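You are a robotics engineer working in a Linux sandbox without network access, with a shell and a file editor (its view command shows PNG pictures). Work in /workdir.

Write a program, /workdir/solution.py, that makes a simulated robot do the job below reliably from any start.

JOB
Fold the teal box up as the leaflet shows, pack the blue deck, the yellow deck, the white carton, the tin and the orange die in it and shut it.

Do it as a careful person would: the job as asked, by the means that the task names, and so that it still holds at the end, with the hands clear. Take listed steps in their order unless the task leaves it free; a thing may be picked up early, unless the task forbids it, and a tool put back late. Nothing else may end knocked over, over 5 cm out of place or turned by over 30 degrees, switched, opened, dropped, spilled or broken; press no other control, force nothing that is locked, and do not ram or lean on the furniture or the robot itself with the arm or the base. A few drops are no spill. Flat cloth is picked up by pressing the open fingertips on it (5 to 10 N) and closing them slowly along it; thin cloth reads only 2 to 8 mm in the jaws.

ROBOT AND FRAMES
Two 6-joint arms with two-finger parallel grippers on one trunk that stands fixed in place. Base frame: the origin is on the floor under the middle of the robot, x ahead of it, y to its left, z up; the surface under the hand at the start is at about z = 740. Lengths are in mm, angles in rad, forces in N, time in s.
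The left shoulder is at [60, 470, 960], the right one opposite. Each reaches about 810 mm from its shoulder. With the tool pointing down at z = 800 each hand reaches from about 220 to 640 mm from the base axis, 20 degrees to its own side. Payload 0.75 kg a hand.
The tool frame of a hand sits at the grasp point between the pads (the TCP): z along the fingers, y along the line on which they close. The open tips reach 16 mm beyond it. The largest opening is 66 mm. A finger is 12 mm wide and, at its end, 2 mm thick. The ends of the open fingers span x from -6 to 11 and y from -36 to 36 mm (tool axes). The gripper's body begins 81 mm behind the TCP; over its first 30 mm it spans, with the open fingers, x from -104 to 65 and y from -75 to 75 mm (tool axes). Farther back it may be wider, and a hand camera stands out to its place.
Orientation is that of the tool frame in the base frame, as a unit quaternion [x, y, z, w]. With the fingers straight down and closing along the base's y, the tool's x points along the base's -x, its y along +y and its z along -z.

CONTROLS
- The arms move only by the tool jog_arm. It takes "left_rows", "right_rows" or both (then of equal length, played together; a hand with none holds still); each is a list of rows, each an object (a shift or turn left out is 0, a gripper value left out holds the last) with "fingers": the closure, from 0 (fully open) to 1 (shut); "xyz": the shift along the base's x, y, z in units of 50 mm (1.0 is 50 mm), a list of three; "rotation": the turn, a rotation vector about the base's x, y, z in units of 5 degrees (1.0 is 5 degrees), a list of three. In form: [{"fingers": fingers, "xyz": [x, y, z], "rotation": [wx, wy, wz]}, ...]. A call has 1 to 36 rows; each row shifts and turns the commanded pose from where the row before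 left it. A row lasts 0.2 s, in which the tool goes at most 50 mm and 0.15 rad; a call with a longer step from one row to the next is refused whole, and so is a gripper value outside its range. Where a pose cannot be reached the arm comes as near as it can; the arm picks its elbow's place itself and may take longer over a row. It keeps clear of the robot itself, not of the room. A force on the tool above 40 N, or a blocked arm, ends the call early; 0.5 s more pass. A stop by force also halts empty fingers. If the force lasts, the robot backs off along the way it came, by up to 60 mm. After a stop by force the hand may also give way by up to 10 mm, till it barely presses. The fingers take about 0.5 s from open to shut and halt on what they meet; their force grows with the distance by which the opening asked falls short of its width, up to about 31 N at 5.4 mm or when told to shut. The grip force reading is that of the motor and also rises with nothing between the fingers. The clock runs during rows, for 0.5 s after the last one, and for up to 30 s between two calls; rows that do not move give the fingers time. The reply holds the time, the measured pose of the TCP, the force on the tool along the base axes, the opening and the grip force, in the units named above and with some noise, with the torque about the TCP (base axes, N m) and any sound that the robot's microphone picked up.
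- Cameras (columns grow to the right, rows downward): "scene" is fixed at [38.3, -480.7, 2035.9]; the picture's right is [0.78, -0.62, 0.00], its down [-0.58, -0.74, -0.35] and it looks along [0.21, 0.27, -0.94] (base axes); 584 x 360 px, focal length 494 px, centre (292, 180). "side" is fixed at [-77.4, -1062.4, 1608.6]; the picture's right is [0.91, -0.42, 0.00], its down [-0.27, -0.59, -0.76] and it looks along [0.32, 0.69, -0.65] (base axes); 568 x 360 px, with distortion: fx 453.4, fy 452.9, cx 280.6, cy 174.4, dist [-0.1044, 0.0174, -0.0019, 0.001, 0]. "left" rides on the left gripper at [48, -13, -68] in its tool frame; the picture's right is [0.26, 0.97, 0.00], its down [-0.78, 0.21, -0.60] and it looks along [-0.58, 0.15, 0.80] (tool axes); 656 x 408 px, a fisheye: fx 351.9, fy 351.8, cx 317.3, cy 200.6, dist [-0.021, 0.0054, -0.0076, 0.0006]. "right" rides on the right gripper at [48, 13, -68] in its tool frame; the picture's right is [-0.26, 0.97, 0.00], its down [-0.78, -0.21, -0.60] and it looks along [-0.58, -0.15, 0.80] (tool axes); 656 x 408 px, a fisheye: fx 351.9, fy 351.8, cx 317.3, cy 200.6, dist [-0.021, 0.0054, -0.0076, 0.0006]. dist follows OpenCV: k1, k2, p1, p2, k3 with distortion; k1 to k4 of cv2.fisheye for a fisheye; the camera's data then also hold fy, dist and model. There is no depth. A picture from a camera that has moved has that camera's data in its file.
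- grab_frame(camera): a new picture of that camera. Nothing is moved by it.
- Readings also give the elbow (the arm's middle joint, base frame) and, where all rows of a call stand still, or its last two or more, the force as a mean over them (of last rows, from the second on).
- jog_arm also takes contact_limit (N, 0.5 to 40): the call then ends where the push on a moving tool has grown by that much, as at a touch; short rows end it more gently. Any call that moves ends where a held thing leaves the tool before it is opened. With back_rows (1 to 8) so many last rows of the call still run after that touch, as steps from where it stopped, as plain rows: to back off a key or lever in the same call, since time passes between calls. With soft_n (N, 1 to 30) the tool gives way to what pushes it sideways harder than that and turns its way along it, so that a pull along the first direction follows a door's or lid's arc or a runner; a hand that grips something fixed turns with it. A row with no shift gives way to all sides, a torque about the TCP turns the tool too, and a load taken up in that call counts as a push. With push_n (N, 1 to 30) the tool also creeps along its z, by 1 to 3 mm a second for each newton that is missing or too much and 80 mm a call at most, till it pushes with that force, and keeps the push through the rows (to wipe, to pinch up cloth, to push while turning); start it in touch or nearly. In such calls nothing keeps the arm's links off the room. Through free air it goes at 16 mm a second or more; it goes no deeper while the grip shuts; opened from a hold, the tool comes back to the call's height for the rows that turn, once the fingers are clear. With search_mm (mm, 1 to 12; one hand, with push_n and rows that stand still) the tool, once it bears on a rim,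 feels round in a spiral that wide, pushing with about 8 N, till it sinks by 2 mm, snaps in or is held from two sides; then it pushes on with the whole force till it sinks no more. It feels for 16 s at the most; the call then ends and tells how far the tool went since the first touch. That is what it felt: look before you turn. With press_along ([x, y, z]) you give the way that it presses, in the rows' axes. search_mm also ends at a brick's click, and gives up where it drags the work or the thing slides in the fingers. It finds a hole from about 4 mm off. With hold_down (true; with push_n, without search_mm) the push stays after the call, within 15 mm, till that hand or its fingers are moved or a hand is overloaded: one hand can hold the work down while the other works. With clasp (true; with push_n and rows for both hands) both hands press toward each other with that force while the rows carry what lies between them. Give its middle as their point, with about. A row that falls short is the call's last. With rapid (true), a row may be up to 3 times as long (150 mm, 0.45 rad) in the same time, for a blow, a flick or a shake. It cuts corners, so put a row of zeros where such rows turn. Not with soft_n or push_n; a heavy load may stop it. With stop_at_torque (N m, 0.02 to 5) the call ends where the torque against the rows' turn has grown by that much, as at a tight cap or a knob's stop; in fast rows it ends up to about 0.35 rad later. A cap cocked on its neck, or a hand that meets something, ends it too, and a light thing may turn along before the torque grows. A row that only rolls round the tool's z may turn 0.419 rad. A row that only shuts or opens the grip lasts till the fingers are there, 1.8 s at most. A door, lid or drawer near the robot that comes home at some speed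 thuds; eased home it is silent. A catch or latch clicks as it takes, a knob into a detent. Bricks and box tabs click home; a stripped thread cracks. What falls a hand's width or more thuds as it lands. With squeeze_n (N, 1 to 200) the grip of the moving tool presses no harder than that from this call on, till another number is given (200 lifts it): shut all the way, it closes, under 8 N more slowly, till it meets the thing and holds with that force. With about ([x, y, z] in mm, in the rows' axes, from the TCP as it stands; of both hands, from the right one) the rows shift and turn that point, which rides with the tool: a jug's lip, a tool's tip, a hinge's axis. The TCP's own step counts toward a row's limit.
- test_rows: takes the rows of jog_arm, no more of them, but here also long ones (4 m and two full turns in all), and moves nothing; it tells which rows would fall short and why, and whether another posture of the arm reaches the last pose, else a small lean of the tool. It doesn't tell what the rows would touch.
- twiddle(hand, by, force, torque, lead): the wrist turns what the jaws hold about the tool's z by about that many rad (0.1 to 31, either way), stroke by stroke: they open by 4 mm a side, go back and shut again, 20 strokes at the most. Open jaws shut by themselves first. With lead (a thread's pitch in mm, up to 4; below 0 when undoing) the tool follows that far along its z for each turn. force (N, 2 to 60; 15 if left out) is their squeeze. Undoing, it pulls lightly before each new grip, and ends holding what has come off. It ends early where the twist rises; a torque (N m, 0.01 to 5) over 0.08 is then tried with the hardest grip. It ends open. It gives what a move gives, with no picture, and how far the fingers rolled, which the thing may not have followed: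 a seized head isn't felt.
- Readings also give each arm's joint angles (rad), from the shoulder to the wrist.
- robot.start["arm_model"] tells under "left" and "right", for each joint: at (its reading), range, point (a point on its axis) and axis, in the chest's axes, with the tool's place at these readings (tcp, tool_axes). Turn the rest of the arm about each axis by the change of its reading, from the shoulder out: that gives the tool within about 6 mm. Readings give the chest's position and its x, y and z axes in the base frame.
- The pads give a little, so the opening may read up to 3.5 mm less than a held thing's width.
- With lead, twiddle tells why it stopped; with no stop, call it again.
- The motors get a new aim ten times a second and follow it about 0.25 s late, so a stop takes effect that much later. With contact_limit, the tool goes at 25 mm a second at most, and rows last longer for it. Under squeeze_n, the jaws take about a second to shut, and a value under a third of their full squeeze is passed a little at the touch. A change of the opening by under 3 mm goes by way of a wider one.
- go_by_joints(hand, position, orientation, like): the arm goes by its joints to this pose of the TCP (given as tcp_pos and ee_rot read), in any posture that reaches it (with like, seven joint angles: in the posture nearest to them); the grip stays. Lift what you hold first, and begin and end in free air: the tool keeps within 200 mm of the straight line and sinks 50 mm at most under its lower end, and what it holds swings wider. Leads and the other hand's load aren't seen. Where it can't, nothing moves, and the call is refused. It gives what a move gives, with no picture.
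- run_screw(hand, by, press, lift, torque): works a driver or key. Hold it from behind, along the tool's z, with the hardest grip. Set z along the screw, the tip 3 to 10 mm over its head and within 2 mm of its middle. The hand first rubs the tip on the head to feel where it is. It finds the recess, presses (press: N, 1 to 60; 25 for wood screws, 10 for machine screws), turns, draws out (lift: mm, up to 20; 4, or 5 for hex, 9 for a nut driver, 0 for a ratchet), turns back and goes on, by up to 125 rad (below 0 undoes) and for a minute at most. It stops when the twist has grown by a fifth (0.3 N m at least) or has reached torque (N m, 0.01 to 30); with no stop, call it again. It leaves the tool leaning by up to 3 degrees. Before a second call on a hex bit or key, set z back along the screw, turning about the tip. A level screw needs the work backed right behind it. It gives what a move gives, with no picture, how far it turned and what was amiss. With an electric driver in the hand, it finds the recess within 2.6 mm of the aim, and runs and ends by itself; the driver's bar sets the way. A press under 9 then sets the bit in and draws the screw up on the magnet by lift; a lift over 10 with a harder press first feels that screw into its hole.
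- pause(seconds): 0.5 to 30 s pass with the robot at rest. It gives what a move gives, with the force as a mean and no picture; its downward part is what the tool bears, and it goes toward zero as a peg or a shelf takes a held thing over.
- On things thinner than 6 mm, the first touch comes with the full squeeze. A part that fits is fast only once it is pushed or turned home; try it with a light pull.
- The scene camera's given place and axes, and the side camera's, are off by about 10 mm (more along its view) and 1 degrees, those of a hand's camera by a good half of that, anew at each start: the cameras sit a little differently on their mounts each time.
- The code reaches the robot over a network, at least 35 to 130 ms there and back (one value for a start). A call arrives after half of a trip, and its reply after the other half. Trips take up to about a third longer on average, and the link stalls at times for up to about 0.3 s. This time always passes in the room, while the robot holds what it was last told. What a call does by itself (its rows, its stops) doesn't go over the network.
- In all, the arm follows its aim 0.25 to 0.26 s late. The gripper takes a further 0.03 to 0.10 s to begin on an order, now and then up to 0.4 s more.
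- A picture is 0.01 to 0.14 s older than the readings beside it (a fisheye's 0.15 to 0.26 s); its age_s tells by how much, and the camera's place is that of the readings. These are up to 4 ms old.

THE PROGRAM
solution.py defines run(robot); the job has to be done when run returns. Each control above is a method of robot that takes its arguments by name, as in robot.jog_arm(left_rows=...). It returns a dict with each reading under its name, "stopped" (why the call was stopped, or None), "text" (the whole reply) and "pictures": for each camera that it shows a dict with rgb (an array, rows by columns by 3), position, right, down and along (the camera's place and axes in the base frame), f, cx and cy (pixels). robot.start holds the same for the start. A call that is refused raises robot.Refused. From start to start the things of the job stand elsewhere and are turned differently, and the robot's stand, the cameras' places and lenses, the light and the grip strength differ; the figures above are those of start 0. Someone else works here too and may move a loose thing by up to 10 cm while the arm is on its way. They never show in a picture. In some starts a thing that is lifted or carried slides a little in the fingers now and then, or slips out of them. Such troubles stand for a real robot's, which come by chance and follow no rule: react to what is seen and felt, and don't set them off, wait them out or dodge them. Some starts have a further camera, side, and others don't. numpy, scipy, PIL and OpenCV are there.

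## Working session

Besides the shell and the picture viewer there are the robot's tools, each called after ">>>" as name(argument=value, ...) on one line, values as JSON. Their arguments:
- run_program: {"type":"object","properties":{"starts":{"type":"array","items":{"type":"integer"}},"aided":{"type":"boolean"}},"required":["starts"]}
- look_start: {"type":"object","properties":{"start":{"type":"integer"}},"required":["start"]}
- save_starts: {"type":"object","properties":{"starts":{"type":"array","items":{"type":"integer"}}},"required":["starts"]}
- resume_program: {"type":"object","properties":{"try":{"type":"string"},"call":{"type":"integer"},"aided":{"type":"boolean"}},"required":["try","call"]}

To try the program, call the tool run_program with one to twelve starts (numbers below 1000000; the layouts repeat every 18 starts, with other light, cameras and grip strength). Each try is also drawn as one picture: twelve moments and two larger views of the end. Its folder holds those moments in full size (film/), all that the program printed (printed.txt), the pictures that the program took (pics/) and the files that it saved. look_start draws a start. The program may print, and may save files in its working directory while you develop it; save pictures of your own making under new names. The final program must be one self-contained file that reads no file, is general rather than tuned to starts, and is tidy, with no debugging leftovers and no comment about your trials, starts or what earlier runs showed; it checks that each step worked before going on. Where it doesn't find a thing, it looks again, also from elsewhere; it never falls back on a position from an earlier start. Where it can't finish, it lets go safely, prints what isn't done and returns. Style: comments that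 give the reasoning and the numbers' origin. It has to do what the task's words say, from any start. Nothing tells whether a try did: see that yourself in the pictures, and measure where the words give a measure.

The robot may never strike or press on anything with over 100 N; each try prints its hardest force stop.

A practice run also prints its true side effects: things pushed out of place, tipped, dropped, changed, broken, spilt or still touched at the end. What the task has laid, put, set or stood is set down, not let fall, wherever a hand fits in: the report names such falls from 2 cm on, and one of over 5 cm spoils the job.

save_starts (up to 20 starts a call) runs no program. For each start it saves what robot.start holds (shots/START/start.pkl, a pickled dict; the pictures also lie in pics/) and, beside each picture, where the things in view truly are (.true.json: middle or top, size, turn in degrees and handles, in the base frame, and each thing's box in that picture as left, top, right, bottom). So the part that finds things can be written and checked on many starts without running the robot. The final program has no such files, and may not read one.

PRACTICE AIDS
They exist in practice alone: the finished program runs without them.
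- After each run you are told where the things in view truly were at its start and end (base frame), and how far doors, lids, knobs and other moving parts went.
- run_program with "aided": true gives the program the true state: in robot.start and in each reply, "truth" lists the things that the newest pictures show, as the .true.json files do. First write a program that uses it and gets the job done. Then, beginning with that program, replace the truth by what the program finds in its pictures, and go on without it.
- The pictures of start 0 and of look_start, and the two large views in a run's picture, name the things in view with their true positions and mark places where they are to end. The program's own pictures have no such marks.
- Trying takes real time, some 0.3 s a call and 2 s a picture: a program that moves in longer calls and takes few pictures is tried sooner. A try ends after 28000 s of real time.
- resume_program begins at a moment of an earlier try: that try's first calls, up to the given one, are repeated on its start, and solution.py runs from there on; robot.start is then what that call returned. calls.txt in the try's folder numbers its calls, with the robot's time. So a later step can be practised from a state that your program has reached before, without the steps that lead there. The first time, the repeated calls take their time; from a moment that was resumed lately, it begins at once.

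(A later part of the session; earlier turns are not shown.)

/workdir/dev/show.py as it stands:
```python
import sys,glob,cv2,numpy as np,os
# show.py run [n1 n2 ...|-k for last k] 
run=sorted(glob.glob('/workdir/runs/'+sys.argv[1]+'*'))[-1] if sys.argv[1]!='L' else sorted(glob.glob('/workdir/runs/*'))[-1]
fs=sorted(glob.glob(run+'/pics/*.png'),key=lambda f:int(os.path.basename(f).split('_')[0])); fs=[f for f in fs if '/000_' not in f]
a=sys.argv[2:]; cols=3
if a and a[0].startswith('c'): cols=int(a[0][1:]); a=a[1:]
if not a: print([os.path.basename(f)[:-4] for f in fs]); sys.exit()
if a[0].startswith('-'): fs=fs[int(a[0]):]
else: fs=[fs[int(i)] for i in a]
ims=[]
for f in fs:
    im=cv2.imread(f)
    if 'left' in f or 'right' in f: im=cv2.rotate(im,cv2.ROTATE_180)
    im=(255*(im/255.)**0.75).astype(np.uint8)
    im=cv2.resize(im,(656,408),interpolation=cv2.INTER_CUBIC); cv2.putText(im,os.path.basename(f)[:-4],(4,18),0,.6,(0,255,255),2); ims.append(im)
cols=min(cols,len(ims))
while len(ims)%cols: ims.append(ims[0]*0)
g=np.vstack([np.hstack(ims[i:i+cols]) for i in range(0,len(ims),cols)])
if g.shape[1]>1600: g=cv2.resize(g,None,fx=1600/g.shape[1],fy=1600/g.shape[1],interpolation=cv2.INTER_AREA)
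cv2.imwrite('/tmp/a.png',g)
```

>>> resume_program(try="006_start2", call=13, aided=true)

```text
start 2: the program ran to its end; ended at 36 s after 15 calls; force stops 0; side effects: travel box is still touched; picture: runs/008_start2/film.png
truly, at the start (base frame, mm): teal box middle [419.0, -180.0, 741.0], turned 177.0 degrees; blue deck middle [484.0, 151.0, 758.0], turned -87.0 degrees; teal box inside top [418.0, -182.0, 743.0], turned 177.0 degrees; yellow deck middle [483.0, 55.0, 758.0], turned -94.0 degrees; white carton middle [383.0, 56.0, 762.0], turned -85.0 degrees; tin middle [384.0, 152.0, 761.0], turned -90.0 degrees; orange die middle [293.0, 104.0, 761.0], turned -76.0 degrees; red parts board middle [388.0, 104.0, 744.0], turned -90.0 degrees; teal box right side middle [301.0, -174.0, 741.0], turned to 0.0 degrees (shut 90.0, open 0.0); teal box inner wall middle [427.0, -28.0, 741.0], turned to 0.0 degrees (shut 90.0, open 0.0); teal box right front ear middle [306.0, -69.0, 741.0], turned to -0.0 degrees (shut 90.0, open 0.0); teal box wall top middle [425.0, -52.0, 741.0], turned to -0.0 degrees (shut 90.0, open 0.0); teal box front wall middle [424.0, -77.0, 741.0], turned to -0.0 degrees (shut 90.0, open 0.0); teal box right back ear middle [295.0, -276.0, 741.0], turned to 0.0 degrees (shut 90.0, open 0.0); teal box back wall middle [413.0, -283.0, 741.0], turned to -0.0 degrees (shut 90.0, open 0.0); teal box left side middle [537.0, -187.0, 741.0], turned to 0.0 degrees (shut 90.0, open 0.0)
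truly, at the end (base frame, mm): teal box middle [423.0, -175.0, 741.0], turned 177.0 degrees; blue deck middle [484.0, 151.0, 758.0], turned -87.0 degrees; teal box inside top [423.0, -176.0, 743.0], turned 177.0 degrees; yellow deck middle [483.0, 55.0, 758.0], turned -94.0 degrees; white carton middle [383.0, 56.0, 762.0], turned -85.0 degrees; tin middle [384.0, 152.0, 761.0], turned -90.0 degrees; orange die middle [293.0, 104.0, 761.0], turned -76.0 degrees; teal box right side middle [305.0, -169.0, 742.0], turned to 0.2 degrees (shut 90.0, open 0.0); teal box right front ear middle [311.0, -64.0, 742.0], turned to 0.1 degrees (shut 90.0, open 0.0); teal box front wall middle [428.0, -72.0, 742.0], turned to 0.2 degrees (shut 90.0, open 0.0); teal box right back ear middle [300.0, -271.0, 742.0], turned to 0.1 degrees (shut 90.0, open 0.0); teal box wall top middle [430.0, -47.0, 742.0], turned to -0.0 degrees (shut 90.0, open 0.0); teal box inner wall middle [431.0, -22.0, 742.0], turned to -0.0 degrees (shut 90.0, open 0.0); teal box back wall middle [418.0, -278.0, 742.0], turned to 0.1 degrees (shut 90.0, open 0.0); teal box left side middle [541.0, -181.0, 742.0], turned to 0.0 degrees (shut 90.0, open 0.0); teal box left front ear middle [546.0, -76.0, 742.0], turned to 0.1 degrees (shut 90.0, open 0.0)
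truly, parts that move: teal box right side turns from 90 (shut) to 0 (open) degrees: 0 at the start, 0 to 0.2 on the way, 0.2 at the end; teal box inner wall turns from 90 (shut) to 0 (open) degrees: 0 at the start, 0 to 0 on the way, -0 at the end; teal box right front ear turns from 90 (shut) to 0 (open) degrees: -0 at the start, -0 to 0.1 on the way, 0.1 at the end; teal box wall top turns from 90 (shut) to 0 (open) degrees: -0 at the start, -0 to -0 on the way, -0 at the end; teal box front wall turns from 90 (shut) to 0 (open) degrees: -0 at the start, -0 to 0.2 on the way, 0.2 at the end; teal box right back ear turns from 90 (shut) to 0 (open) degrees: 0 at the start, 0 to 0.1 on the way, 0.1 at the end; teal box back wall turns from 90 (shut) to 0 (open) degrees: -0 at the start, -0 to 0.1 on the way, 0.1 at the end; teal box left side turns from 90 (shut) to 0 (open) degrees: 0 at the start, 0 to 0 on the way, 0 at the end
 14 press r p [-110.5   28.9    2.4] z [   5   -1 -100] y [-100    0   -5] op 66.1 g 0.0 F [-0.7 -3.3 16.4] | [419.0, -180.0, 741.0] 177.0 0 {}
 16 th 0 op 59.6 r p [-111.3   30.1    2.6] z [   4   -1 -100] y [-100    0   -4] op 59.0 g 0.1 F [-5.8 -5.2 14.7] | [418.0, -179.0, 741.0] 177.0 0 {}
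 18 th 5 op 55.4 r p [-108.4   31.1    4.4] z [  -2   -1 -100] y [-100    0    2] op 54.4 g 0.2 F [-3.3 -5.4 10.9] | [420.0, -178.0, 741.0] 177.0 0 {}
 20 th 15 op 52.7 r p [-106.9   31.2    7.7] z [-15   0 -99] y [-99   0  15] op 51.6 g 0.1 F [-2.7 -5.2 11.3] | [420.0, -177.0, 741.0] 177.0 0 {}
 22 th 30 op 49.3 r p [-104.6   31.4   12.8] z [-35   1 -93] y [-93  -1  35] op 48.6 g 0.1 F [-2.1 -2.9  8.3] | [419.0, -177.0, 741.0] 177.0 0 {}
 24 th 45 op 46.6 r p [-101.8   31.2   17.5] z [-55   1 -83] y [-83  -1  55] op 46.5 g 0.0 F [-3.5 -2.8  7.1] | [419.0, -177.0, 741.0] 177.0 0 {}
== checkpoint 45 call 24
 26 open r p [-105.    32.8   22.9] z [-56   1 -83] y [-83  -1  56] op 63.7 g 0.1 F [-3.7 -3.3  9.9] | [422.0, -175.0, 741.0] 177.0 0 {}
 28 wait r p [-104.3   33.4   23.1] z [-56   1 -83] y [-83  -2  56] op 64.3 g 0.1 F [-3.9 -3.3  7.7] | [423.0, -175.0, 741.0] 177.0 0 {}
== checkpoint open call 28
```

```bash
cd /workdir; python3 dev/show.py L -6
```

```text
(no output)
```

View /tmp/a.png

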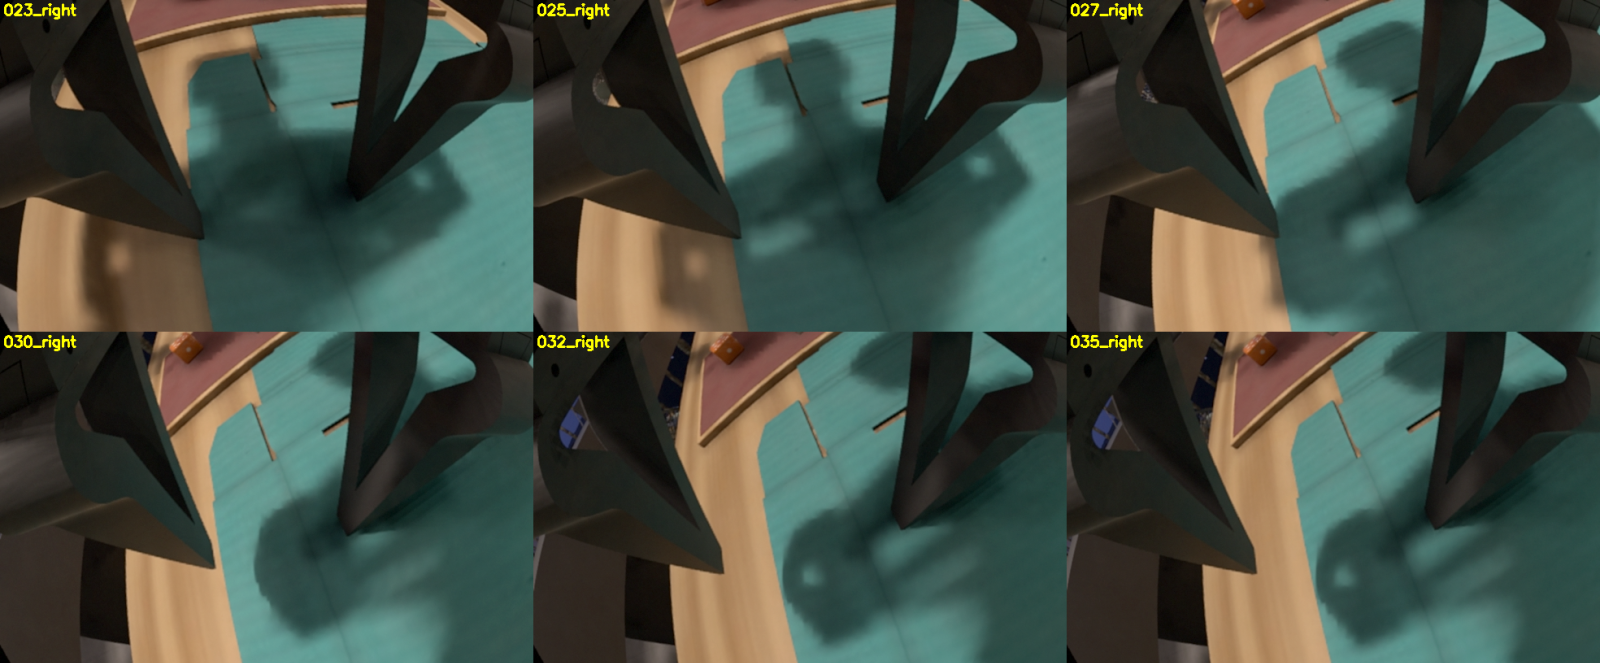

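```bash
cd /workdir && ls && cat build.sh && wc -l src/* dev/* exp/* && cat src/a_base.py src/b_arm.py
```

```text
__pycache__
build.sh
dev
exp
pics
runs
shots
solution.py
src
start0
#!/bin/bash
cd /workdir; cat src/[a-y]_*.py dev/devtools.py "$1" > solution.py; python3 -m py_compile solution.py
    123 src/a_base.py
    145 src/b_arm.py
    113 src/c_rig.py
    128 src/d_box.py
     35 src/e_cal.py
      0 dev/__pycache__
     35 dev/an1.py
     35 dev/an2.py
     37 dev/cam.py
     45 dev/devtools.py
     43 dev/fing.py
     49 dev/fit0.py
     46 dev/fit1.py
     28 dev/kin.py
     37 dev/mock.py
     20 dev/show.py
     10 dev/t1.py
     26 exp/e1.py
     16 exp/e2.py
    971 totalwc: dev/__pycache__: Is a directory
```

```bash
cd /workdir && cat src/c_rig.py src/d_box.py
```

```text
class Rig:
    """The robot: both arms and the cameras."""

    def __init__(self, robot):
        self.robot = robot
        self.arms = {h: Arm(h, robot.start) for h in HANDS}
        self.cameras = list(robot.start["pictures"])
        self.fixed = {c: np.zeros(6) for c in self.cameras if c not in HANDS}
        self.sounds = []
        for h, arm in self.arms.items():
            view = View(h, robot.start["pictures"][h])
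            arm.camera_at = arm.read_R.T @ (view.pos - arm.read_tcp) - TIP
            arm.camera_axes = view.R @ arm.read_R

    def call(self, name, **args):
        reply = getattr(self.robot, name)(**args)
        if "left_tcp_pos" in reply:
            for arm in self.arms.values():
                arm.read(reply)
        return reply

    def play(self, plans, **options):
        """Runs planned rows (hand -> steps). Returns why the robot stopped, if it did."""
        count = max(len(steps) for steps in plans.values())
        plans = {h: steps + steps[-1:] * (count - len(steps)) for h, steps in plans.items()}
        for first in range(0, count, 36):
            part = {h: steps[first:first + 36] for h, steps in plans.items()}
            reply = self.call("jog_arm", **{h + "_rows": self.arms[h].rows(s) for h, s in part.items()}, **options)
            for h, steps in part.items():
                arm = self.arms[h]
                arm.order, arm.slack, arm.opening_asked, arm.push = steps[-1]
                if reply["stopped"] or "short" in reply["text"]:
                    # The command is then left about where the arm stands.
                    arm.slack, arm.push = np.zeros(6), np.zeros(3)
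                    arm.order = arm.q - arm.droop(arm.true_q) + arm.bias
            if reply["stopped"] or "short" in reply["text"]:
                return reply["stopped"] or "fell short"
        return None

    def move(self, hand, poses, begin=None, rest=1, **options):
        steps = self.arms[hand].plan(poses, begin)
        return self.play({hand: steps + steps[-1:] * rest}, **options)

    def go(self, hand, poses, within=None):
        """A move through free air, corrected till the fingertips are so near their aim."""
        arm = self.arms[hand]
        self.move(hand, poses)
        arm.learn_bias()
        end = poses[-1]
        for _ in range(5 if within else 0):
            if np.linalg.norm(arm.p - end.p) < within:
                break
            self.move(hand, [end])
            arm.learn_bias()

    def look(self, name):
        view = View(name, self.call("grab_frame", camera=name)["pictures"][name])
        if name in HANDS:
            self.place_view(view, self.arms[name])
        else:
            view.move(self.fixed[name])
        return view

    @staticmethod
    def place_view(view, arm):
        p, R, _ = arm.fk(arm.true_q)
        view.pos, view.R = p + R @ arm.camera_at, arm.camera_axes @ R.T
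        view.opening, view.q = arm.opening, arm.q.copy()


def finger_edges(opening, side):
    """Outline of a finger's end as its camera sees it (from the tips, tool axes): a point on
    the outer edge, the two corners of the end, a point on the inner edge."""
    y = opening / 2
    return np.array([[8.0, y + 8.5, -13.0], [5.3, y, 0], [-5.2, y, 0], [-8.4, y, -15.0]]) * [1, side, 1]


def calibrate_mount(arm, view):
    """The camera sits some mm off on its mount: its place follows from the fingertips."""
    light = np.minimum(view.rgb.max(2), 110).astype(float)
    starts, ends, signs = [], [], []
    for side in (-1, 1):
        edge = finger_edges(view.opening, side)
        for a, b in zip(edge[:-1], edge[1:]):
            for s in np.linspace(0.15, 0.85, 10):
                starts.append(a + s * (b - a))
                ends.append(starts[-1] + unit(b - a))
                signs.append(-side)

    def seen(at):
        a, b = (view.pixels((np.array(p) - at) @ arm.camera_axes.T) for p in (starts, ends))
        d = (b - a) / np.linalg.norm(b - a, axis=1)[:, None]
        return a, np.column_stack([d[:, 1], -d[:, 0]]) * np.array(signs)[:, None]

    blurred = cv2.GaussianBlur(light, (0, 0), 2)
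    best, top = None, -np.inf
    for shift in np.mgrid[-12:12.1:1, -12:12.1:1, -9:9.1:3].reshape(3, -1).T:
        uv, n = seen(arm.camera_at + shift)
        score = np.nansum(np.minimum(sample(blurred, uv + 3 * n) - sample(blurred, uv - 3 * n), 40))
        if score > top:
            best, top = arm.camera_at + shift, score
    for reach in (7, 4, 3):
        uv, n = seen(best)
        steps = np.arange(-reach, reach + 0.1, 0.5)
        profile = np.nan_to_num(sample(light, uv[:, None] + n[:, None] * steps[:, None]))
        at, height, _ = peak(gaussian_filter1d(profile, 2, axis=1, order=1), steps)
        ok, found = height > 2, uv + n * at[:, None]
        fit = least_squares(lambda x: ((seen(x)[0] - found) * n).sum(1)[ok], best, loss="cauchy")
        best = fit.x
    arm.camera_at = best
    return ok.sum(), np.median(np.abs(fit.fun)), fit.fun, ok


# ---------------------------------------------------------------- the box

CARD = 2.5                    # the card's thickness
MID = TABLE + CARD / 2
SIDE_X, END_Y, WALL = 96.5, 81.5, 43.0     # the floor's half sizes, and the walls' height
EAR_Y, TOP_Y, INNER_Y, LID_Y, FLAP_Y, WING_X = 78.3, 124.5, 131.5, -124.6, -277.6, 92.0


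def _mirrored(half):
    return half + [(-x, y) for x, y in reversed(half)]


def _panels():
    """name -> (parent, point on the crease, its axis, outline), as the blank lies flat. The
    box's x runs across it, its y toward the wall that rolls over. A positive angle folds up."""
    panels = {
        "floor": (None, None, None, _mirrored([(SIDE_X, END_Y), (SIDE_X, -END_Y)])),
        "front": ("floor", (0, END_Y), EX, _mirrored([(96.5, TOP_Y), (96.5, END_Y)])),
        "top": ("front", (0, TOP_Y), EX, _mirrored([(93.2, INNER_Y), (93.2, TOP_Y)])),
        "inner": ("top", (0, INNER_Y), EX, _mirrored([(90, 171), (93.2, INNER_Y)])),
        "back": ("floor", (0, -END_Y), -EX, _mirrored([(96.5, -END_Y), (96.5, LID_Y)])),
        "lid": ("back", (0, LID_Y), -EX, _mirrored([(WING_X, LID_Y), (WING_X, FLAP_Y)])),
        "flap": ("lid", (0, FLAP_Y), -EX, _mirrored([(87.8, FLAP_Y), (76.2, -311.7)])),
    }
    for s in (1, -1):
        def flip(outline):
            return [(s * x, y) for x, y in outline][::s]
        panels[f"side{s}"] = ("floor", (s * SIDE_X, 0), -s * EY, flip(
            [(SIDE_X, EAR_Y), (139.5, EAR_Y), (139.5, -EAR_Y), (SIDE_X, -EAR_Y)]))
        panels[f"front ear{s}"] = (f"side{s}", (0, EAR_Y), EX, flip(
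            [(99.3, 132.8), (126.8, 132.8), (137.4, 113.6), (137.4, EAR_Y), (99.3, EAR_Y)]))
        panels[f"back ear{s}"] = (f"side{s}", (0, -EAR_Y), -EX, flip(
            [(99.3, -EAR_Y), (137.8, -EAR_Y), (137.8, -106.3), (128.2, -125.3), (99.3, -125.3)]))
        panels[f"wing{s}"] = ("lid", (s * WING_X, 0), -s * EY, flip(
            [(WING_X, -127.7), (105, -133.3), (118, -148), (128.1, -166.7), (128.1, -256.5), (WING_X, -269.6)]))
    return panels


PANELS = _panels()
TABS = [((s * 36, 174), (s * 68, 174))[::s] for s in (1, -1)]


class Box:
    """The box's place on the table and the angles of its creases (degrees)."""

    def __init__(self, x, y, yaw):
        self.x, self.y, self.yaw = x, y, yaw
        self.angle = {name: 0.0 for name in PANELS}

    @property
    def R(self):
        return turn(EZ, self.yaw)

    def at(self, x, y, z=0.0):
        """World place of a point given in the box's axes, z from the table."""
        return self.R @ vec(x, y, z) + [self.x, self.y, TABLE]

    def local(self, p):
        return (np.asarray(p) - [self.x, self.y, TABLE]) @ self.R

    def frames(self):
        """Each panel's turn and shift from the flat blank into the world."""
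        out = {}
        for name, (parent, point, axis, _) in PANELS.items():
            if parent is None:
                out[name] = (self.R, vec(self.x, self.y, MID))
            else:
                R, t = out[parent]
                R1, c = R @ turn(axis, self.angle[name]), vec(*point, 0)
                out[name] = (R1, t + R @ c - R1 @ c)
        return out


def _flat_outline(spacing=4.0):
    """Points along the flat blank's rim with their outward normals."""
    shapes = [np.array(p[3], np.float32) for p in PANELS.values()]
    edges = [(a, b) for s in shapes for a, b in zip(s, np.roll(s, -1, 0))] + [np.array(t) for t in TABS]
    points, normals = [], []
    for a, b in edges:
        length = np.linalg.norm(b - a)
        d = (b - a) / length
        n = vec(-d[1], d[0])
        for s in np.arange(2.5, length - 2, spacing):
            p = a + s * d
            on_tab = abs(p[1] - 171) < 0.1 and 32 < abs(p[0]) < 72
            if not on_tab and all(cv2.pointPolygonTest(c, tuple(p + 6 * n), True) < -2 for c in shapes):
                points.append([*p, 0])
                normals.append([*n, 0])
    return np.array(points), np.array(normals)


RIM, RIM_NORMALS = _flat_outline()


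def tealness(rgb):
    rgb = rgb.astype(np.float32)
    return (rgb[..., 1] + rgb[..., 2]) / 2 - rgb[..., 0]


def find_rim(view, points, normals, reach, shift=None):
    """Where, along the normal in the picture, teal ends near each projected point."""
    uv = view.project(points, shift)
    along = view.project(points + np.cross(normals, EZ), shift) - uv
    n = np.column_stack([along[:, 1], -along[:, 0]]) / (np.linalg.norm(along, axis=1)[:, None] + 1e-9)
    n *= np.sign(((view.project(points + normals, shift) - uv) * n).sum(1))[:, None]
    steps = np.arange(-reach - 4, reach + 4.1, 0.5)
    line = uv[:, None] + n[:, None] * steps[:, None]
    teal, light = sample(tealness(view.rgb), line), sample(view.rgb.mean(2), line)
    at, height, k = peak(-gaussian_filter1d(np.nan_to_num(teal), 2, axis=1, order=1)[:, 8:-8], steps[8:-8])
    i = np.arange(len(uv))
    # What lies beyond has to be neither teal nor the black of the robot.
    ok = (height > 3) & (teal[i, k + 2] > 18) & (teal[i, k + 14] < 15) & (light[i, k + 14] > 55)
    return uv + n * at[:, None], n, ok & ~np.isnan(teal).any(1)


def fit_camera_to_blank(view, box, reaches, sigma=(0.1, 20.0)):
    """The camera's shift that lays the flat blank's rim over the one in the picture."""
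    points, normals = RIM @ box.R.T + box.at(0, 0, CARD), RIM_NORMALS @ box.R.T
    x, prior = np.zeros(6), np.repeat(sigma, 3)
    for reach in reaches:
        found, n, ok = find_rim(view, points, normals, reach, x)
        fit = least_squares(lambda x: np.r_[((view.project(points[ok], x) - found[ok]) * n[ok]).sum(1), x / prior],
                            x, loss="cauchy", f_scale=max(0.7, reach / 5), x_scale=prior)
        x = fit.x
    error = np.abs(fit.fun[:-6])
    return x, fit.jac.T @ fit.jac, int((error < 1).sum()), ok.sum()
```

```bash
cd /workdir && cat src/e_cal.py dev/devtools.py exp/e1.py exp/e2.py dev/mock.py dev/show.py
```

```text
def camera_error(arm, q, pos, R):
    """The shift from the hand camera's place at joint angles q to a place (pos, R)."""
    p1, R1, _ = arm.fk(q)
    return np.r_[log_rot(R.T @ arm.camera_axes @ R1.T), pos - p1 - R1 @ arm.camera_at]


def whiten(information, floor=(0.003, 0.5)):
    """Weights for a camera's shift; the floor stands for what the picture's fit can't know."""
    spread = np.linalg.inv(information) * 0.25 + np.diag(np.repeat(floor, 3) ** 2)
    return np.linalg.inv(np.linalg.cholesky(spread))


def calibrate_joints(arm, sightings):
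    def residuals(x):
        return np.concatenate([W @ camera_error(arm, q + x, pos, R) for q, pos, R, W in sightings] + [x / 0.05])
    arm.offset = least_squares(residuals, arm.offset, loss="soft_l1", x_scale=0.01).x
    arm.local = np.zeros(6)


def sight_blank(rig, hand, box, reaches=(12, 8, 5, 3), floor=(0.006, 2.0)):
    view = rig.look(hand)
    shift, information, good, seen = fit_camera_to_blank(view, box, reaches)
    view.move(shift)
    return (view.q, view.pos, view.R, whiten(information, floor)), good, seen


def correct(rig, hand, box):
    arm = rig.arms[hand]
    (q, pos, R, W), good, seen = sight_blank(rig, hand, box, floor=(0.002, 0.2))
    before = arm.p
    arm.local = least_squares(lambda x: np.r_[W @ camera_error(arm, q + arm.offset + x, pos, R), x / 0.01],
                              arm.local, x_scale=0.01).x
    return good, seen, arm.p - before


import pickle, os
np.set_printoptions(suppress=True, linewidth=200, precision=1)
TN={'front wall':'front','wall top':'top','inner wall':'inner','back wall':'back','lid':'lid','lid flap':'flap','left side':'side1','right side':'side-1','left front ear':'front ear1','right front ear':'front ear-1','left back ear':'back ear1','right back ear':'back ear-1','left lid wing':'wing1','right lid wing':'wing-1'}
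class Spy:
    """counts calls, keeps the truth"""
    def __init__(s,robot,n=0):
        s._r=robot; s.n=n; s.start=robot.start; s.truth={}; s.Refused=robot.Refused; s.log=[]; s.fresh=set(); s.take(robot.start)
    def take(s,r):
        if 'truth' in r and r.get('pictures'):
            s.fresh=set()
            for t in r['truth']: s.truth[t['name']]=t; s.fresh.add(t['name'])
    def __getattr__(s,name):
        def f(**k):
            s.n+=1; r=getattr(s._r,name)(**k); s.take(r); s.last=r
            extra=[l for l in r['text'].split('\n') if not l.startswith(('left_','right_','chest','time','taken','left joints','right joints','truth'))]
            if extra or r['stopped']: print('  !!',s.n,r['stopped'],extra)
            s.log.append((s.n,name,k,{a:b for a,b in r.items() if a!='pictures'}))
            return r
        return f
def angles(spy):
    return {TN[n[9:]]:round(t['now']) for n,t in spy.truth.items() if n[9:] in TN and n in spy.fresh and abs(t['now'])>=0.5}
def true_box(spy):
    t=spy.truth['teal box']; b=Box(t['centre'][0],t['centre'][1],wrap(t['yaw']-180))
    for n,u in spy.truth.items():
        if n[9:] in TN: b.angle[TN[n[9:]]]=u['now']
    return b
def status(rig,box,h,msg=''):
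    a=rig.arms[h]; t=rig.robot.truth.get('teal box',{})
    Rb=box.R.T@a.R
    print(f'{rig.robot.n:3d} {msg} {h[0]} p',box.local(a.p),'z',(Rb[:,2]*100).round().astype(int),'y',(Rb[:,1]*100).round().astype(int),'op',a.opening,'g',a.grip,'F',a.force@box.R,'|',t.get('centre'),t.get('yaw'),t.get('tilt'),angles(rig.robot))
def save(rig,name,**state):
    r=rig.robot; rig.robot=None
    pickle.dump((r.n,r.truth,{k:(v.__dict__ if False else v) for k,v in dict(state,rig=rig).items()}),open(f'ck_{name}.pkl','wb')); rig.robot=r
    print('== checkpoint',name,'call',r.n)
    pickle.dump(r.log,open('log.pkl','wb'))
def restore(robot,path):
    n,truth,state=pickle.load(open('/workdir/runs/'+path,'rb'))
    spy=Spy(robot,n); spy.truth={**truth,**spy.truth}; state['rig'].robot=spy
    return state
import sys,types
_m=types.ModuleType('sol'); sys.modules['sol']=_m
for _n,_c in list(globals().items()):
    if isinstance(_c,type) and _c.__module__==__name__: _c.__module__='sol'; setattr(_m,_n,_c)

def setup(robot):
    rig=Rig(Spy(robot)); box=true_box(rig.robot)
    for h in HANDS:
        v=View(h,robot.start['pictures'][h]); rig.place_view(v,rig.arms[h]); calibrate_mount(rig.arms[h],v)
    R=box.R; S=[]
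    for (x,y,z),zz,yy in (((0,-60,150),(-.5,0,-1),(0,1,0)),((-40,0,130),(0,-.4,-1),(-1,.3,0)),((60,-20,130),(.1,-.3,-1),(-1,0,0)),((0,-120,150),(0,.1,-1),(-1,0,0))):
        rig.go('right',[Pose(box.at(x,y,z),R@tool(zz,yy))])
        s,good,seen=sight_blank(rig,'right',box,(40,30,20,12,8,5,3)); S.append(s); calibrate_joints(rig.arms['right'],S)
        print(good,seen,np.degrees(rig.arms['right'].offset))
    return rig,box
def run(robot):
    rig,box=setup(robot); h='right'; a=rig.arms[h]; R=box.R
    T=R@tool((0,0,-1),(-1,0,0))
    for z in (40,10):
        rig.go(h,[Pose(box.at(-111,30,z),T)],within=1.5); status(rig,box,h,'above'); print(correct(rig,h,box))
    rig.go(h,[Pose(box.at(-111,30,10),T)],within=1.5); status(rig,box,h,'above')
    save(rig,'above',box=box)
    T=turn(R@EY,-2.2)@T
    for f in (0,3,6,9):
        rig.move(h,[Pose(box.at(-111,30,1.2),T,push=(0,0,-f),step=3)],rest=2); status(rig,box,h,f'press {f}'); print(correct(rig,h,box))
    save(rig,'press',box=box)
    for op in (60,54,48):
        rig.play({h:[(a.order,a.slack,op,a.push)]*3}); rig.look(h); status(rig,box,h,'close')
    rig.look('side')
    save(rig,'closed',box=box)

def pinch_pose(box,s,y,theta,xi,inward=0,push=8,step=2,dz=0):
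    O=vec(SIDE_X+(WALL-inward)*cosd(theta),0,(WALL-inward)*sind(theta)+dz); I=vec(xi,0,CARD)
    c=unit(O-I); z=vec(c[2],0,-c[0]); m=(O+I)/2; M=vec(s,1,1)
    return Pose(box.at(s*m[0],y,m[2]),box.R@tool(z*M,c*M*(-s)),np.linalg.norm(O-I),(0,0,-push),step)
def run(robot):
    S=restore(robot,'006_start2/ck_above.pkl'); rig,box=S['rig'],S['box']; h='right'; a=rig.arms[h]; R=box.R
    def PP(*a,**k):
        P=pinch_pose(box,-1,30,*a,**k); return P
    prev=PP(0,77.5,-4,push=4,dz=-1); rig.move(h,[prev],rest=2); status(rig,box,h,'press')
    for th,xi,inw in ((0,79,1),(5,81,3),(15,83,3),(30,85,3),(45,86,3)):
        P=PP(th,xi,inw); rig.move(h,[P],begin=prev,rest=2); prev=P; rig.look(h); status(rig,box,h,f'th {th} op {P.opening:.1f}')
    save(rig,'45',box=box)
    P=PP(45,86,3,push=0); P.opening=66; rig.move(h,[P],begin=prev,rest=4); rig.look(h); status(rig,box,h,'open')
    rig.call('pause',seconds=5); rig.look(h); status(rig,box,h,'wait')
    save(rig,'open',box=box)
# dry run: perfect arms, stale pictures.  mock.py START
import sys,os,pickle,runpy,numpy as np,io,contextlib
from scipy.spatial.transform import Rotation as Rot
os.makedirs('/tmp/mock',exist_ok=True); os.chdir('/tmp/mock')
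G=runpy.run_path('/workdir/solution.py'); G=G['run'].__globals__
st=pickle.load(open(f'/workdir/shots/{sys.argv[1]}/start.pkl','rb'))
import json
th={}
for c in ['scene','side','left','right']:
    for t in json.load(open(f'/workdir/shots/{sys.argv[1]}/pics/000_{c}.true.json'))['things']: th[t['name']]=t
st['truth']=list(th.values())
class Rb:
    start=st
    class Refused(Exception): pass
    def __getattr__(s,n):
        def f(**k):
            for h in('left','right'):
                rows=k.get(h+'_rows',[]); assert len(rows)<=36
                for r in rows: assert np.linalg.norm(r['xyz'])<1 and np.linalg.norm(r['rotation'])*5<8.59,r
            return dict(stopped=None,text='',pictures={k['camera']:st['pictures'][k['camera']]} if 'camera' in k else {})
        return f
play=G['Rig'].play
def play2(self,plans,**o):
    r=play(self,plans,**o)
    for h in plans:
        a=self.arms[h]; a.q=a.order+a.droop(a.q)-a.bias-a.slack-a.give(a.q,a.push); a.opening=a.opening_asked
    return r
G['Rig'].play=play2
G['MOCK']=True
if 'correct' in G: G['correct']=lambda *a,**k:None
if 'calibrate_joints' in G: G['calibrate_joints']=lambda *a,**k:None
b=io.StringIO()
try:
    with contextlib.redirect_stdout(b): G['run'](Rb())
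    print('mock ok')
finally:
    if len(sys.argv)>2: print(b.getvalue())
import sys,glob,cv2,numpy as np,os
# show.py run [n1 n2 ...|-k for last k] 
run=sorted(glob.glob('/workdir/runs/'+sys.argv[1]+'*'))[-1] if sys.argv[1]!='L' else sorted(glob.glob('/workdir/runs/*'))[-1]
fs=sorted(glob.glob(run+'/pics/*.png'),key=lambda f:int(os.path.basename(f).split('_')[0])); fs=[f for f in fs if '/000_' not in f]
a=sys.argv[2:]; cols=3
if a and a[0].startswith('c'): cols=int(a[0][1:]); a=a[1:]
if not a: print([os.path.basename(f)[:-4] for f in fs]); sys.exit()
if a[0].startswith('-'): fs=fs[int(a[0]):]
else: fs=[fs[int(i)] for i in a]
ims=[]
for f in fs:
    im=cv2.imread(f)
    if 'left' in f or 'right' in f: im=cv2.rotate(im,cv2.ROTATE_180)
    im=(255*(im/255.)**0.75).astype(np.uint8)
    im=cv2.resize(im,(656,408),interpolation=cv2.INTER_CUBIC); cv2.putText(im,os.path.basename(f)[:-4],(4,18),0,.6,(0,255,255),2); ims.append(im)
cols=min(cols,len(ims))
while len(ims)%cols: ims.append(ims[0]*0)
g=np.vstack([np.hstack(ims[i:i+cols]) for i in range(0,len(ims),cols)])
if g.shape[1]>1600: g=cv2.resize(g,None,fx=1600/g.shape[1],fy=1600/g.shape[1],interpolation=cv2.INTER_AREA)
cv2.imwrite('/tmp/a.png',g)
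```

```bash
cd /workdir && cat src/a_base.py src/b_arm.py; ls runs; ls start0 start0/pics
```

```text
import numpy as np
import cv2
from scipy.ndimage import gaussian_filter1d, map_coordinates
from scipy.optimize import least_squares
from scipy.spatial.transform import Rotation

HANDS = ("left", "right")
TABLE = 740.0
EX, EY, EZ = np.eye(3)


class Failed(Exception):
    """A step could not be brought to its end."""


# ---------------------------------------------------------------- geometry

def vec(*a):
    return np.array(a, float)


def unit(v):
    v = np.asarray(v, float)
    return v / np.linalg.norm(v)


def exp_rot(w):
    return cv2.Rodrigues(np.asarray(w, float))[0]


def log_rot(R):
    return Rotation.from_matrix(R).as_rotvec()


def turn(axis, degrees):
    return exp_rot(unit(axis) * np.radians(degrees))


def sind(a):
    return np.sin(np.radians(a))


def cosd(a):
    return np.cos(np.radians(a))


def wrap(a, period=360.0):
    return (a + period / 2) % period - period / 2


def tool(z, y):
    """Tool axes with the fingers along z and the closing line as near to y as can be."""
    z = unit(z)
    y = unit(np.asarray(y, float) - z * (z @ y))
    return np.column_stack([np.cross(y, z), y, z])


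# ---------------------------------------------------------------- cameras

class View:
    """One picture with its lens and its place (rows of R: right, down, along)."""

    def __init__(self, name, pic):
        self.name = name
        self.rgb = pic["rgb"]
        self.pos = np.array(pic["position"], float)
        self.R = Rotation.from_matrix([pic["right"], pic["down"], pic["along"]]).as_matrix()
        self.f = vec(pic["f"], pic.get("fy", pic["f"]))
        self.c = vec(pic["cx"], pic["cy"])
        self.dist = np.array(pic.get("dist", np.zeros(5)), float)
        self.fisheye = pic.get("model") == "fisheye"
        self.opening = None

    def pixels(self, c):
        """Pixels of points given in the camera's own axes."""
        k = self.dist
        if self.fisheye:
            r = np.hypot(c[:, 0], c[:, 1]) + 1e-9
            t = np.minimum(np.arctan2(r, c[:, 2]), 1.5)
            t2 = t * t
            m = c[:, :2] * (t * (1 + t2 * (k[0] + t2 * (k[1] + t2 * (k[2] + t2 * k[3])))) / r)[:, None]
        else:
            x, y = (c[:, :2] / np.maximum(c[:, 2:], 1.0)).T
            r2 = np.minimum(x * x + y * y, 1.5)
            s = 1 + r2 * (k[0] + r2 * (k[1] + r2 * k[4]))
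            m = np.column_stack([x * s + 2 * k[2] * x * y + k[3] * (r2 + 2 * x * x),
                                 y * s + 2 * k[3] * x * y + k[2] * (r2 + 2 * y * y)])
        return m * self.f + self.c

    def project(self, points, shift=None):
        """Pixels of world points; shift = (rotation vector, offset) moves the camera."""
        d = np.atleast_2d(points) - self.pos
        if shift is not None:
            d = (d - shift[3:]) @ exp_rot(shift[:3])
        return self.pixels(d @ self.R.T)

    def move(self, shift):
        self.R = self.R @ exp_rot(shift[:3]).T
        self.pos = self.pos + shift[3:]

    def rays(self, uv):
        K = np.array([[self.f[0], 0, self.c[0]], [0, self.f[1], self.c[1]], [0, 0, 1]])
        undo = cv2.fisheye.undistortPoints if self.fisheye else cv2.undistortPoints
        m = undo(np.asarray(uv, float).reshape(-1, 1, 2), K, self.dist)[:, 0]
        return np.column_stack([m, np.ones(len(m))]) @ self.R

    def on_plane(self, uv, z):
        d = self.rays(uv)
        return self.pos + d * ((z - self.pos[2]) / d[:, 2])[:, None]


def sample(image, uv):
    return map_coordinates(image, [uv[..., 1], uv[..., 0]], order=1, cval=np.nan)


def peak(score, steps):
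    """Place (between the steps) and height of the highest score in each row."""
    rows = np.arange(len(score))
    k = score.argmax(1)
    j = np.clip(k, 1, score.shape[1] - 2)
    a, b, c = score[rows, j - 1], score[rows, j], score[rows, j + 1]
    sub = np.clip(0.5 * (a - c) / np.minimum(a - 2 * b + c, -1e-6), -0.5, 0.5)
    return steps[j] + sub * (steps[1] - steps[0]), np.where(j == k, b, 0.0), j


# ---------------------------------------------------------------- arms

TIP = vec(4.0, 0.0, 16.0)     # middle of the fingers' end edges in the tool frame
OPEN = 66.0
# Per joint: the lag that friction leaves behind the command (rad), the droop for each
# metre of the wrist's lever (rad), and the stiffness (N m per rad).
PLAY = vec(5.5, 11.3, 9.0, 3.5, 3.0, 7.0) * 1e-3
DROOP = vec(0.0, -0.045, -0.05, 0.0, 0.0, 0.0)
STIFF = vec(200.0, 270.0, 270.0, 100.0, 100.0, 50.0)


class Pose:
    """Where the fingertips are to go: place, axes, opening, push (N) and mm a row."""

    def __init__(self, p, R, opening=None, push=(0, 0, 0), step=30.0):
        self.p, self.R, self.opening = np.array(p, float), R, opening
        self.push, self.step = np.array(push, float), step


class Arm:
    """One arm. Poses are those of the fingertips, and true ones as far as pictures tell."""

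    def __init__(self, name, start):
        model = start["arm_model"][name]
        self.name = name
        self.joints = [i for i, (low, high) in enumerate(model["range"]) if high > low]
        chest = np.array(start["chest position"], float)
        self.zero = np.array(model["at"])[self.joints]
        self.limits = np.array(model["range"])[self.joints]
        self.points = np.array(model["point"])[self.joints] + chest
        self.axes = np.array([unit(model["axis"][i]) for i in self.joints])
        self.R0 = Rotation.from_matrix(np.array(model["tool_axes"]).T).as_matrix()
        self.p0 = np.array(model["tcp"]) + chest + self.R0 @ TIP
        self.shoulder = self.points[1]
        self.offset = np.zeros(6)     # true joint angles less the read ones
        self.local = np.zeros(6)      # what the last picture added to that
        self.bias = np.zeros(6)       # lag behind the command that the model doesn't explain
        self.slack = np.zeros(6)      # where each joint's command stands within its play
        self.push = np.zeros(3)
        self.opening_asked = OPEN
        self.camera_at = self.camera_axes = None
        self.read(start)
        self.order = self.q - self.droop(self.q)

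    def fk(self, q):
        """Place and axes of the fingertips, and the Jacobian (mm and rad for each rad)."""
        R, t = np.eye(3), np.zeros(3)
        axes, points = np.empty((6, 3)), np.empty((6, 3))
        for i in range(6):
            axes[i], points[i] = R @ self.axes[i], R @ self.points[i] + t
            R = R @ exp_rot(self.axes[i] * (q[i] - self.zero[i]))
            t = points[i] - R @ self.points[i]
        p = R @ self.p0 + t
        return p, R @ self.R0, np.vstack([np.cross(axes, p - points).T, axes.T])

    def ik(self, p, R, q):
        """Joint angles near q for a pose, or None where it is out of reach."""
        q = np.array(q, float)
        for _ in range(60):
            p1, R1, J = self.fk(q)
            e = np.r_[p - p1, 200 * log_rot(R @ R1.T)]
            if np.abs(e).max() < 0.01:
                return q
            J[3:] *= 200
            d = np.linalg.solve(J.T @ J + 9 * np.eye(6), J.T @ e)
            q += d * min(1.0, 0.4 / np.abs(d).max())
        return None

    def droop(self, q):
        p, R, J = self.fk(q)
        return DROOP * (J[2] - np.cross(J[3:].T, 216 * R[:, 2])[:, 2]) / 1000

    def read(self, reply):
        n = self.name
        self.read_R = Rotation.from_quat(reply[n + "_ee_rot"]).as_matrix()
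        self.read_tcp = np.array(reply[n + "_tcp_pos"], float)
        q = np.array(reply[n + "_joint angles"])[self.joints]
        fine = self.ik(self.read_tcp + self.read_R @ TIP, self.read_R, q)
        self.q = q if fine is None else fine
        self.opening = reply[n + "_opening"]
        self.force = np.array(reply[n + "_wrist_force"], float)
        self.grip = reply[n + "_grasp_force"]

    @property
    def true_q(self):
        return self.q + self.offset + self.local

    @property
    def p(self):
        return self.fk(self.true_q)[0]

    @property
    def R(self):
        return self.fk(self.true_q)[1]

    def give(self, q, push):
        """How far the command has to lie beyond q for the fingertips to push so."""
        return self.fk(q)[2][:3].T @ push / 1000 / STIFF

    def plan(self, poses, begin=None):
        """Per row: the joints' command, their slack, the opening and the push."""
        shift = self.offset + self.local
        q = self.true_q if begin is None else self.ik(begin.p, begin.R, self.true_q)
        if q is None:
            raise Failed(f"the {self.name} arm can't reach {begin.p.round()}")
        p, R, _ = self.fk(q)
        slack, opening, push, steps = self.slack, self.opening_asked, self.push, []
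        for to in poses:
            w = log_rot(to.R @ R.T)
            wanted = opening if to.opening is None else to.opening
            # The TCP and the wrist sweep farther than the tips in a turn.
            n = int(np.ceil(max(np.linalg.norm(to.p - p) / to.step, 1,
                                np.linalg.norm(w) / min(0.11, 0.02 * to.step))))
            for s in np.arange(1, n + 1) / n:
                q1 = self.ik(p + s * (to.p - p), exp_rot(s * w) @ R, q)
                if q1 is None or not self.within(q1 - shift):
                    raise Failed(f"the {self.name} arm can't reach {to.p.round()}")
                # A joint that reverses first has to cross its play.
                slack = np.clip(slack + 8 * (q1 - q), -PLAY, PLAY)
                q, f = q1, push + s * (to.push - push)
                order = q - shift - self.droop(q) + self.bias + slack + self.give(q, f)
                steps.append((order, slack, opening + s * (wanted - opening), f))
            p, R, opening, push = to.p, to.R, wanted, to.push
        return steps

    def within(self, q):
        return q[2] > 0.2 and np.all((q > self.limits[:, 0] + 0.05) & (q < self.limits[:, 1] - 0.05))

    def rows(self, steps):
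        p, R, _ = self.fk(self.order)
        rows = []
        for order, _, opening, _ in steps:
            p1, R1, _ = self.fk(order)
            rows.append({"xyz": (((p1 - R1 @ TIP) - (p - R @ TIP)) / 50).tolist(),
                         "rotation": (np.degrees(log_rot(R1 @ R.T)) / 5).tolist(),
                         "fingers": float(np.clip(1 - opening / OPEN, 0, 1))})
            p, R = p1, R1
        return rows

    def learn_bias(self, gain=0.8):
        """In free air, what is left of the lag belongs to the bias."""
        lag = self.order - self.q + self.droop(self.true_q) - self.slack - self.give(self.true_q, self.push)
        self.bias += gain * (lag - self.bias)
002_start0
003_start0
004_start0
005_start0
005_start2
005_start7
006_start2
007_start2
008_start2
start0:
pics

start0/pics:
000_left.json
000_left.png
000_right.json
000_right.png
000_scene.json
000_scene.png
000_side.json
000_side.png
```

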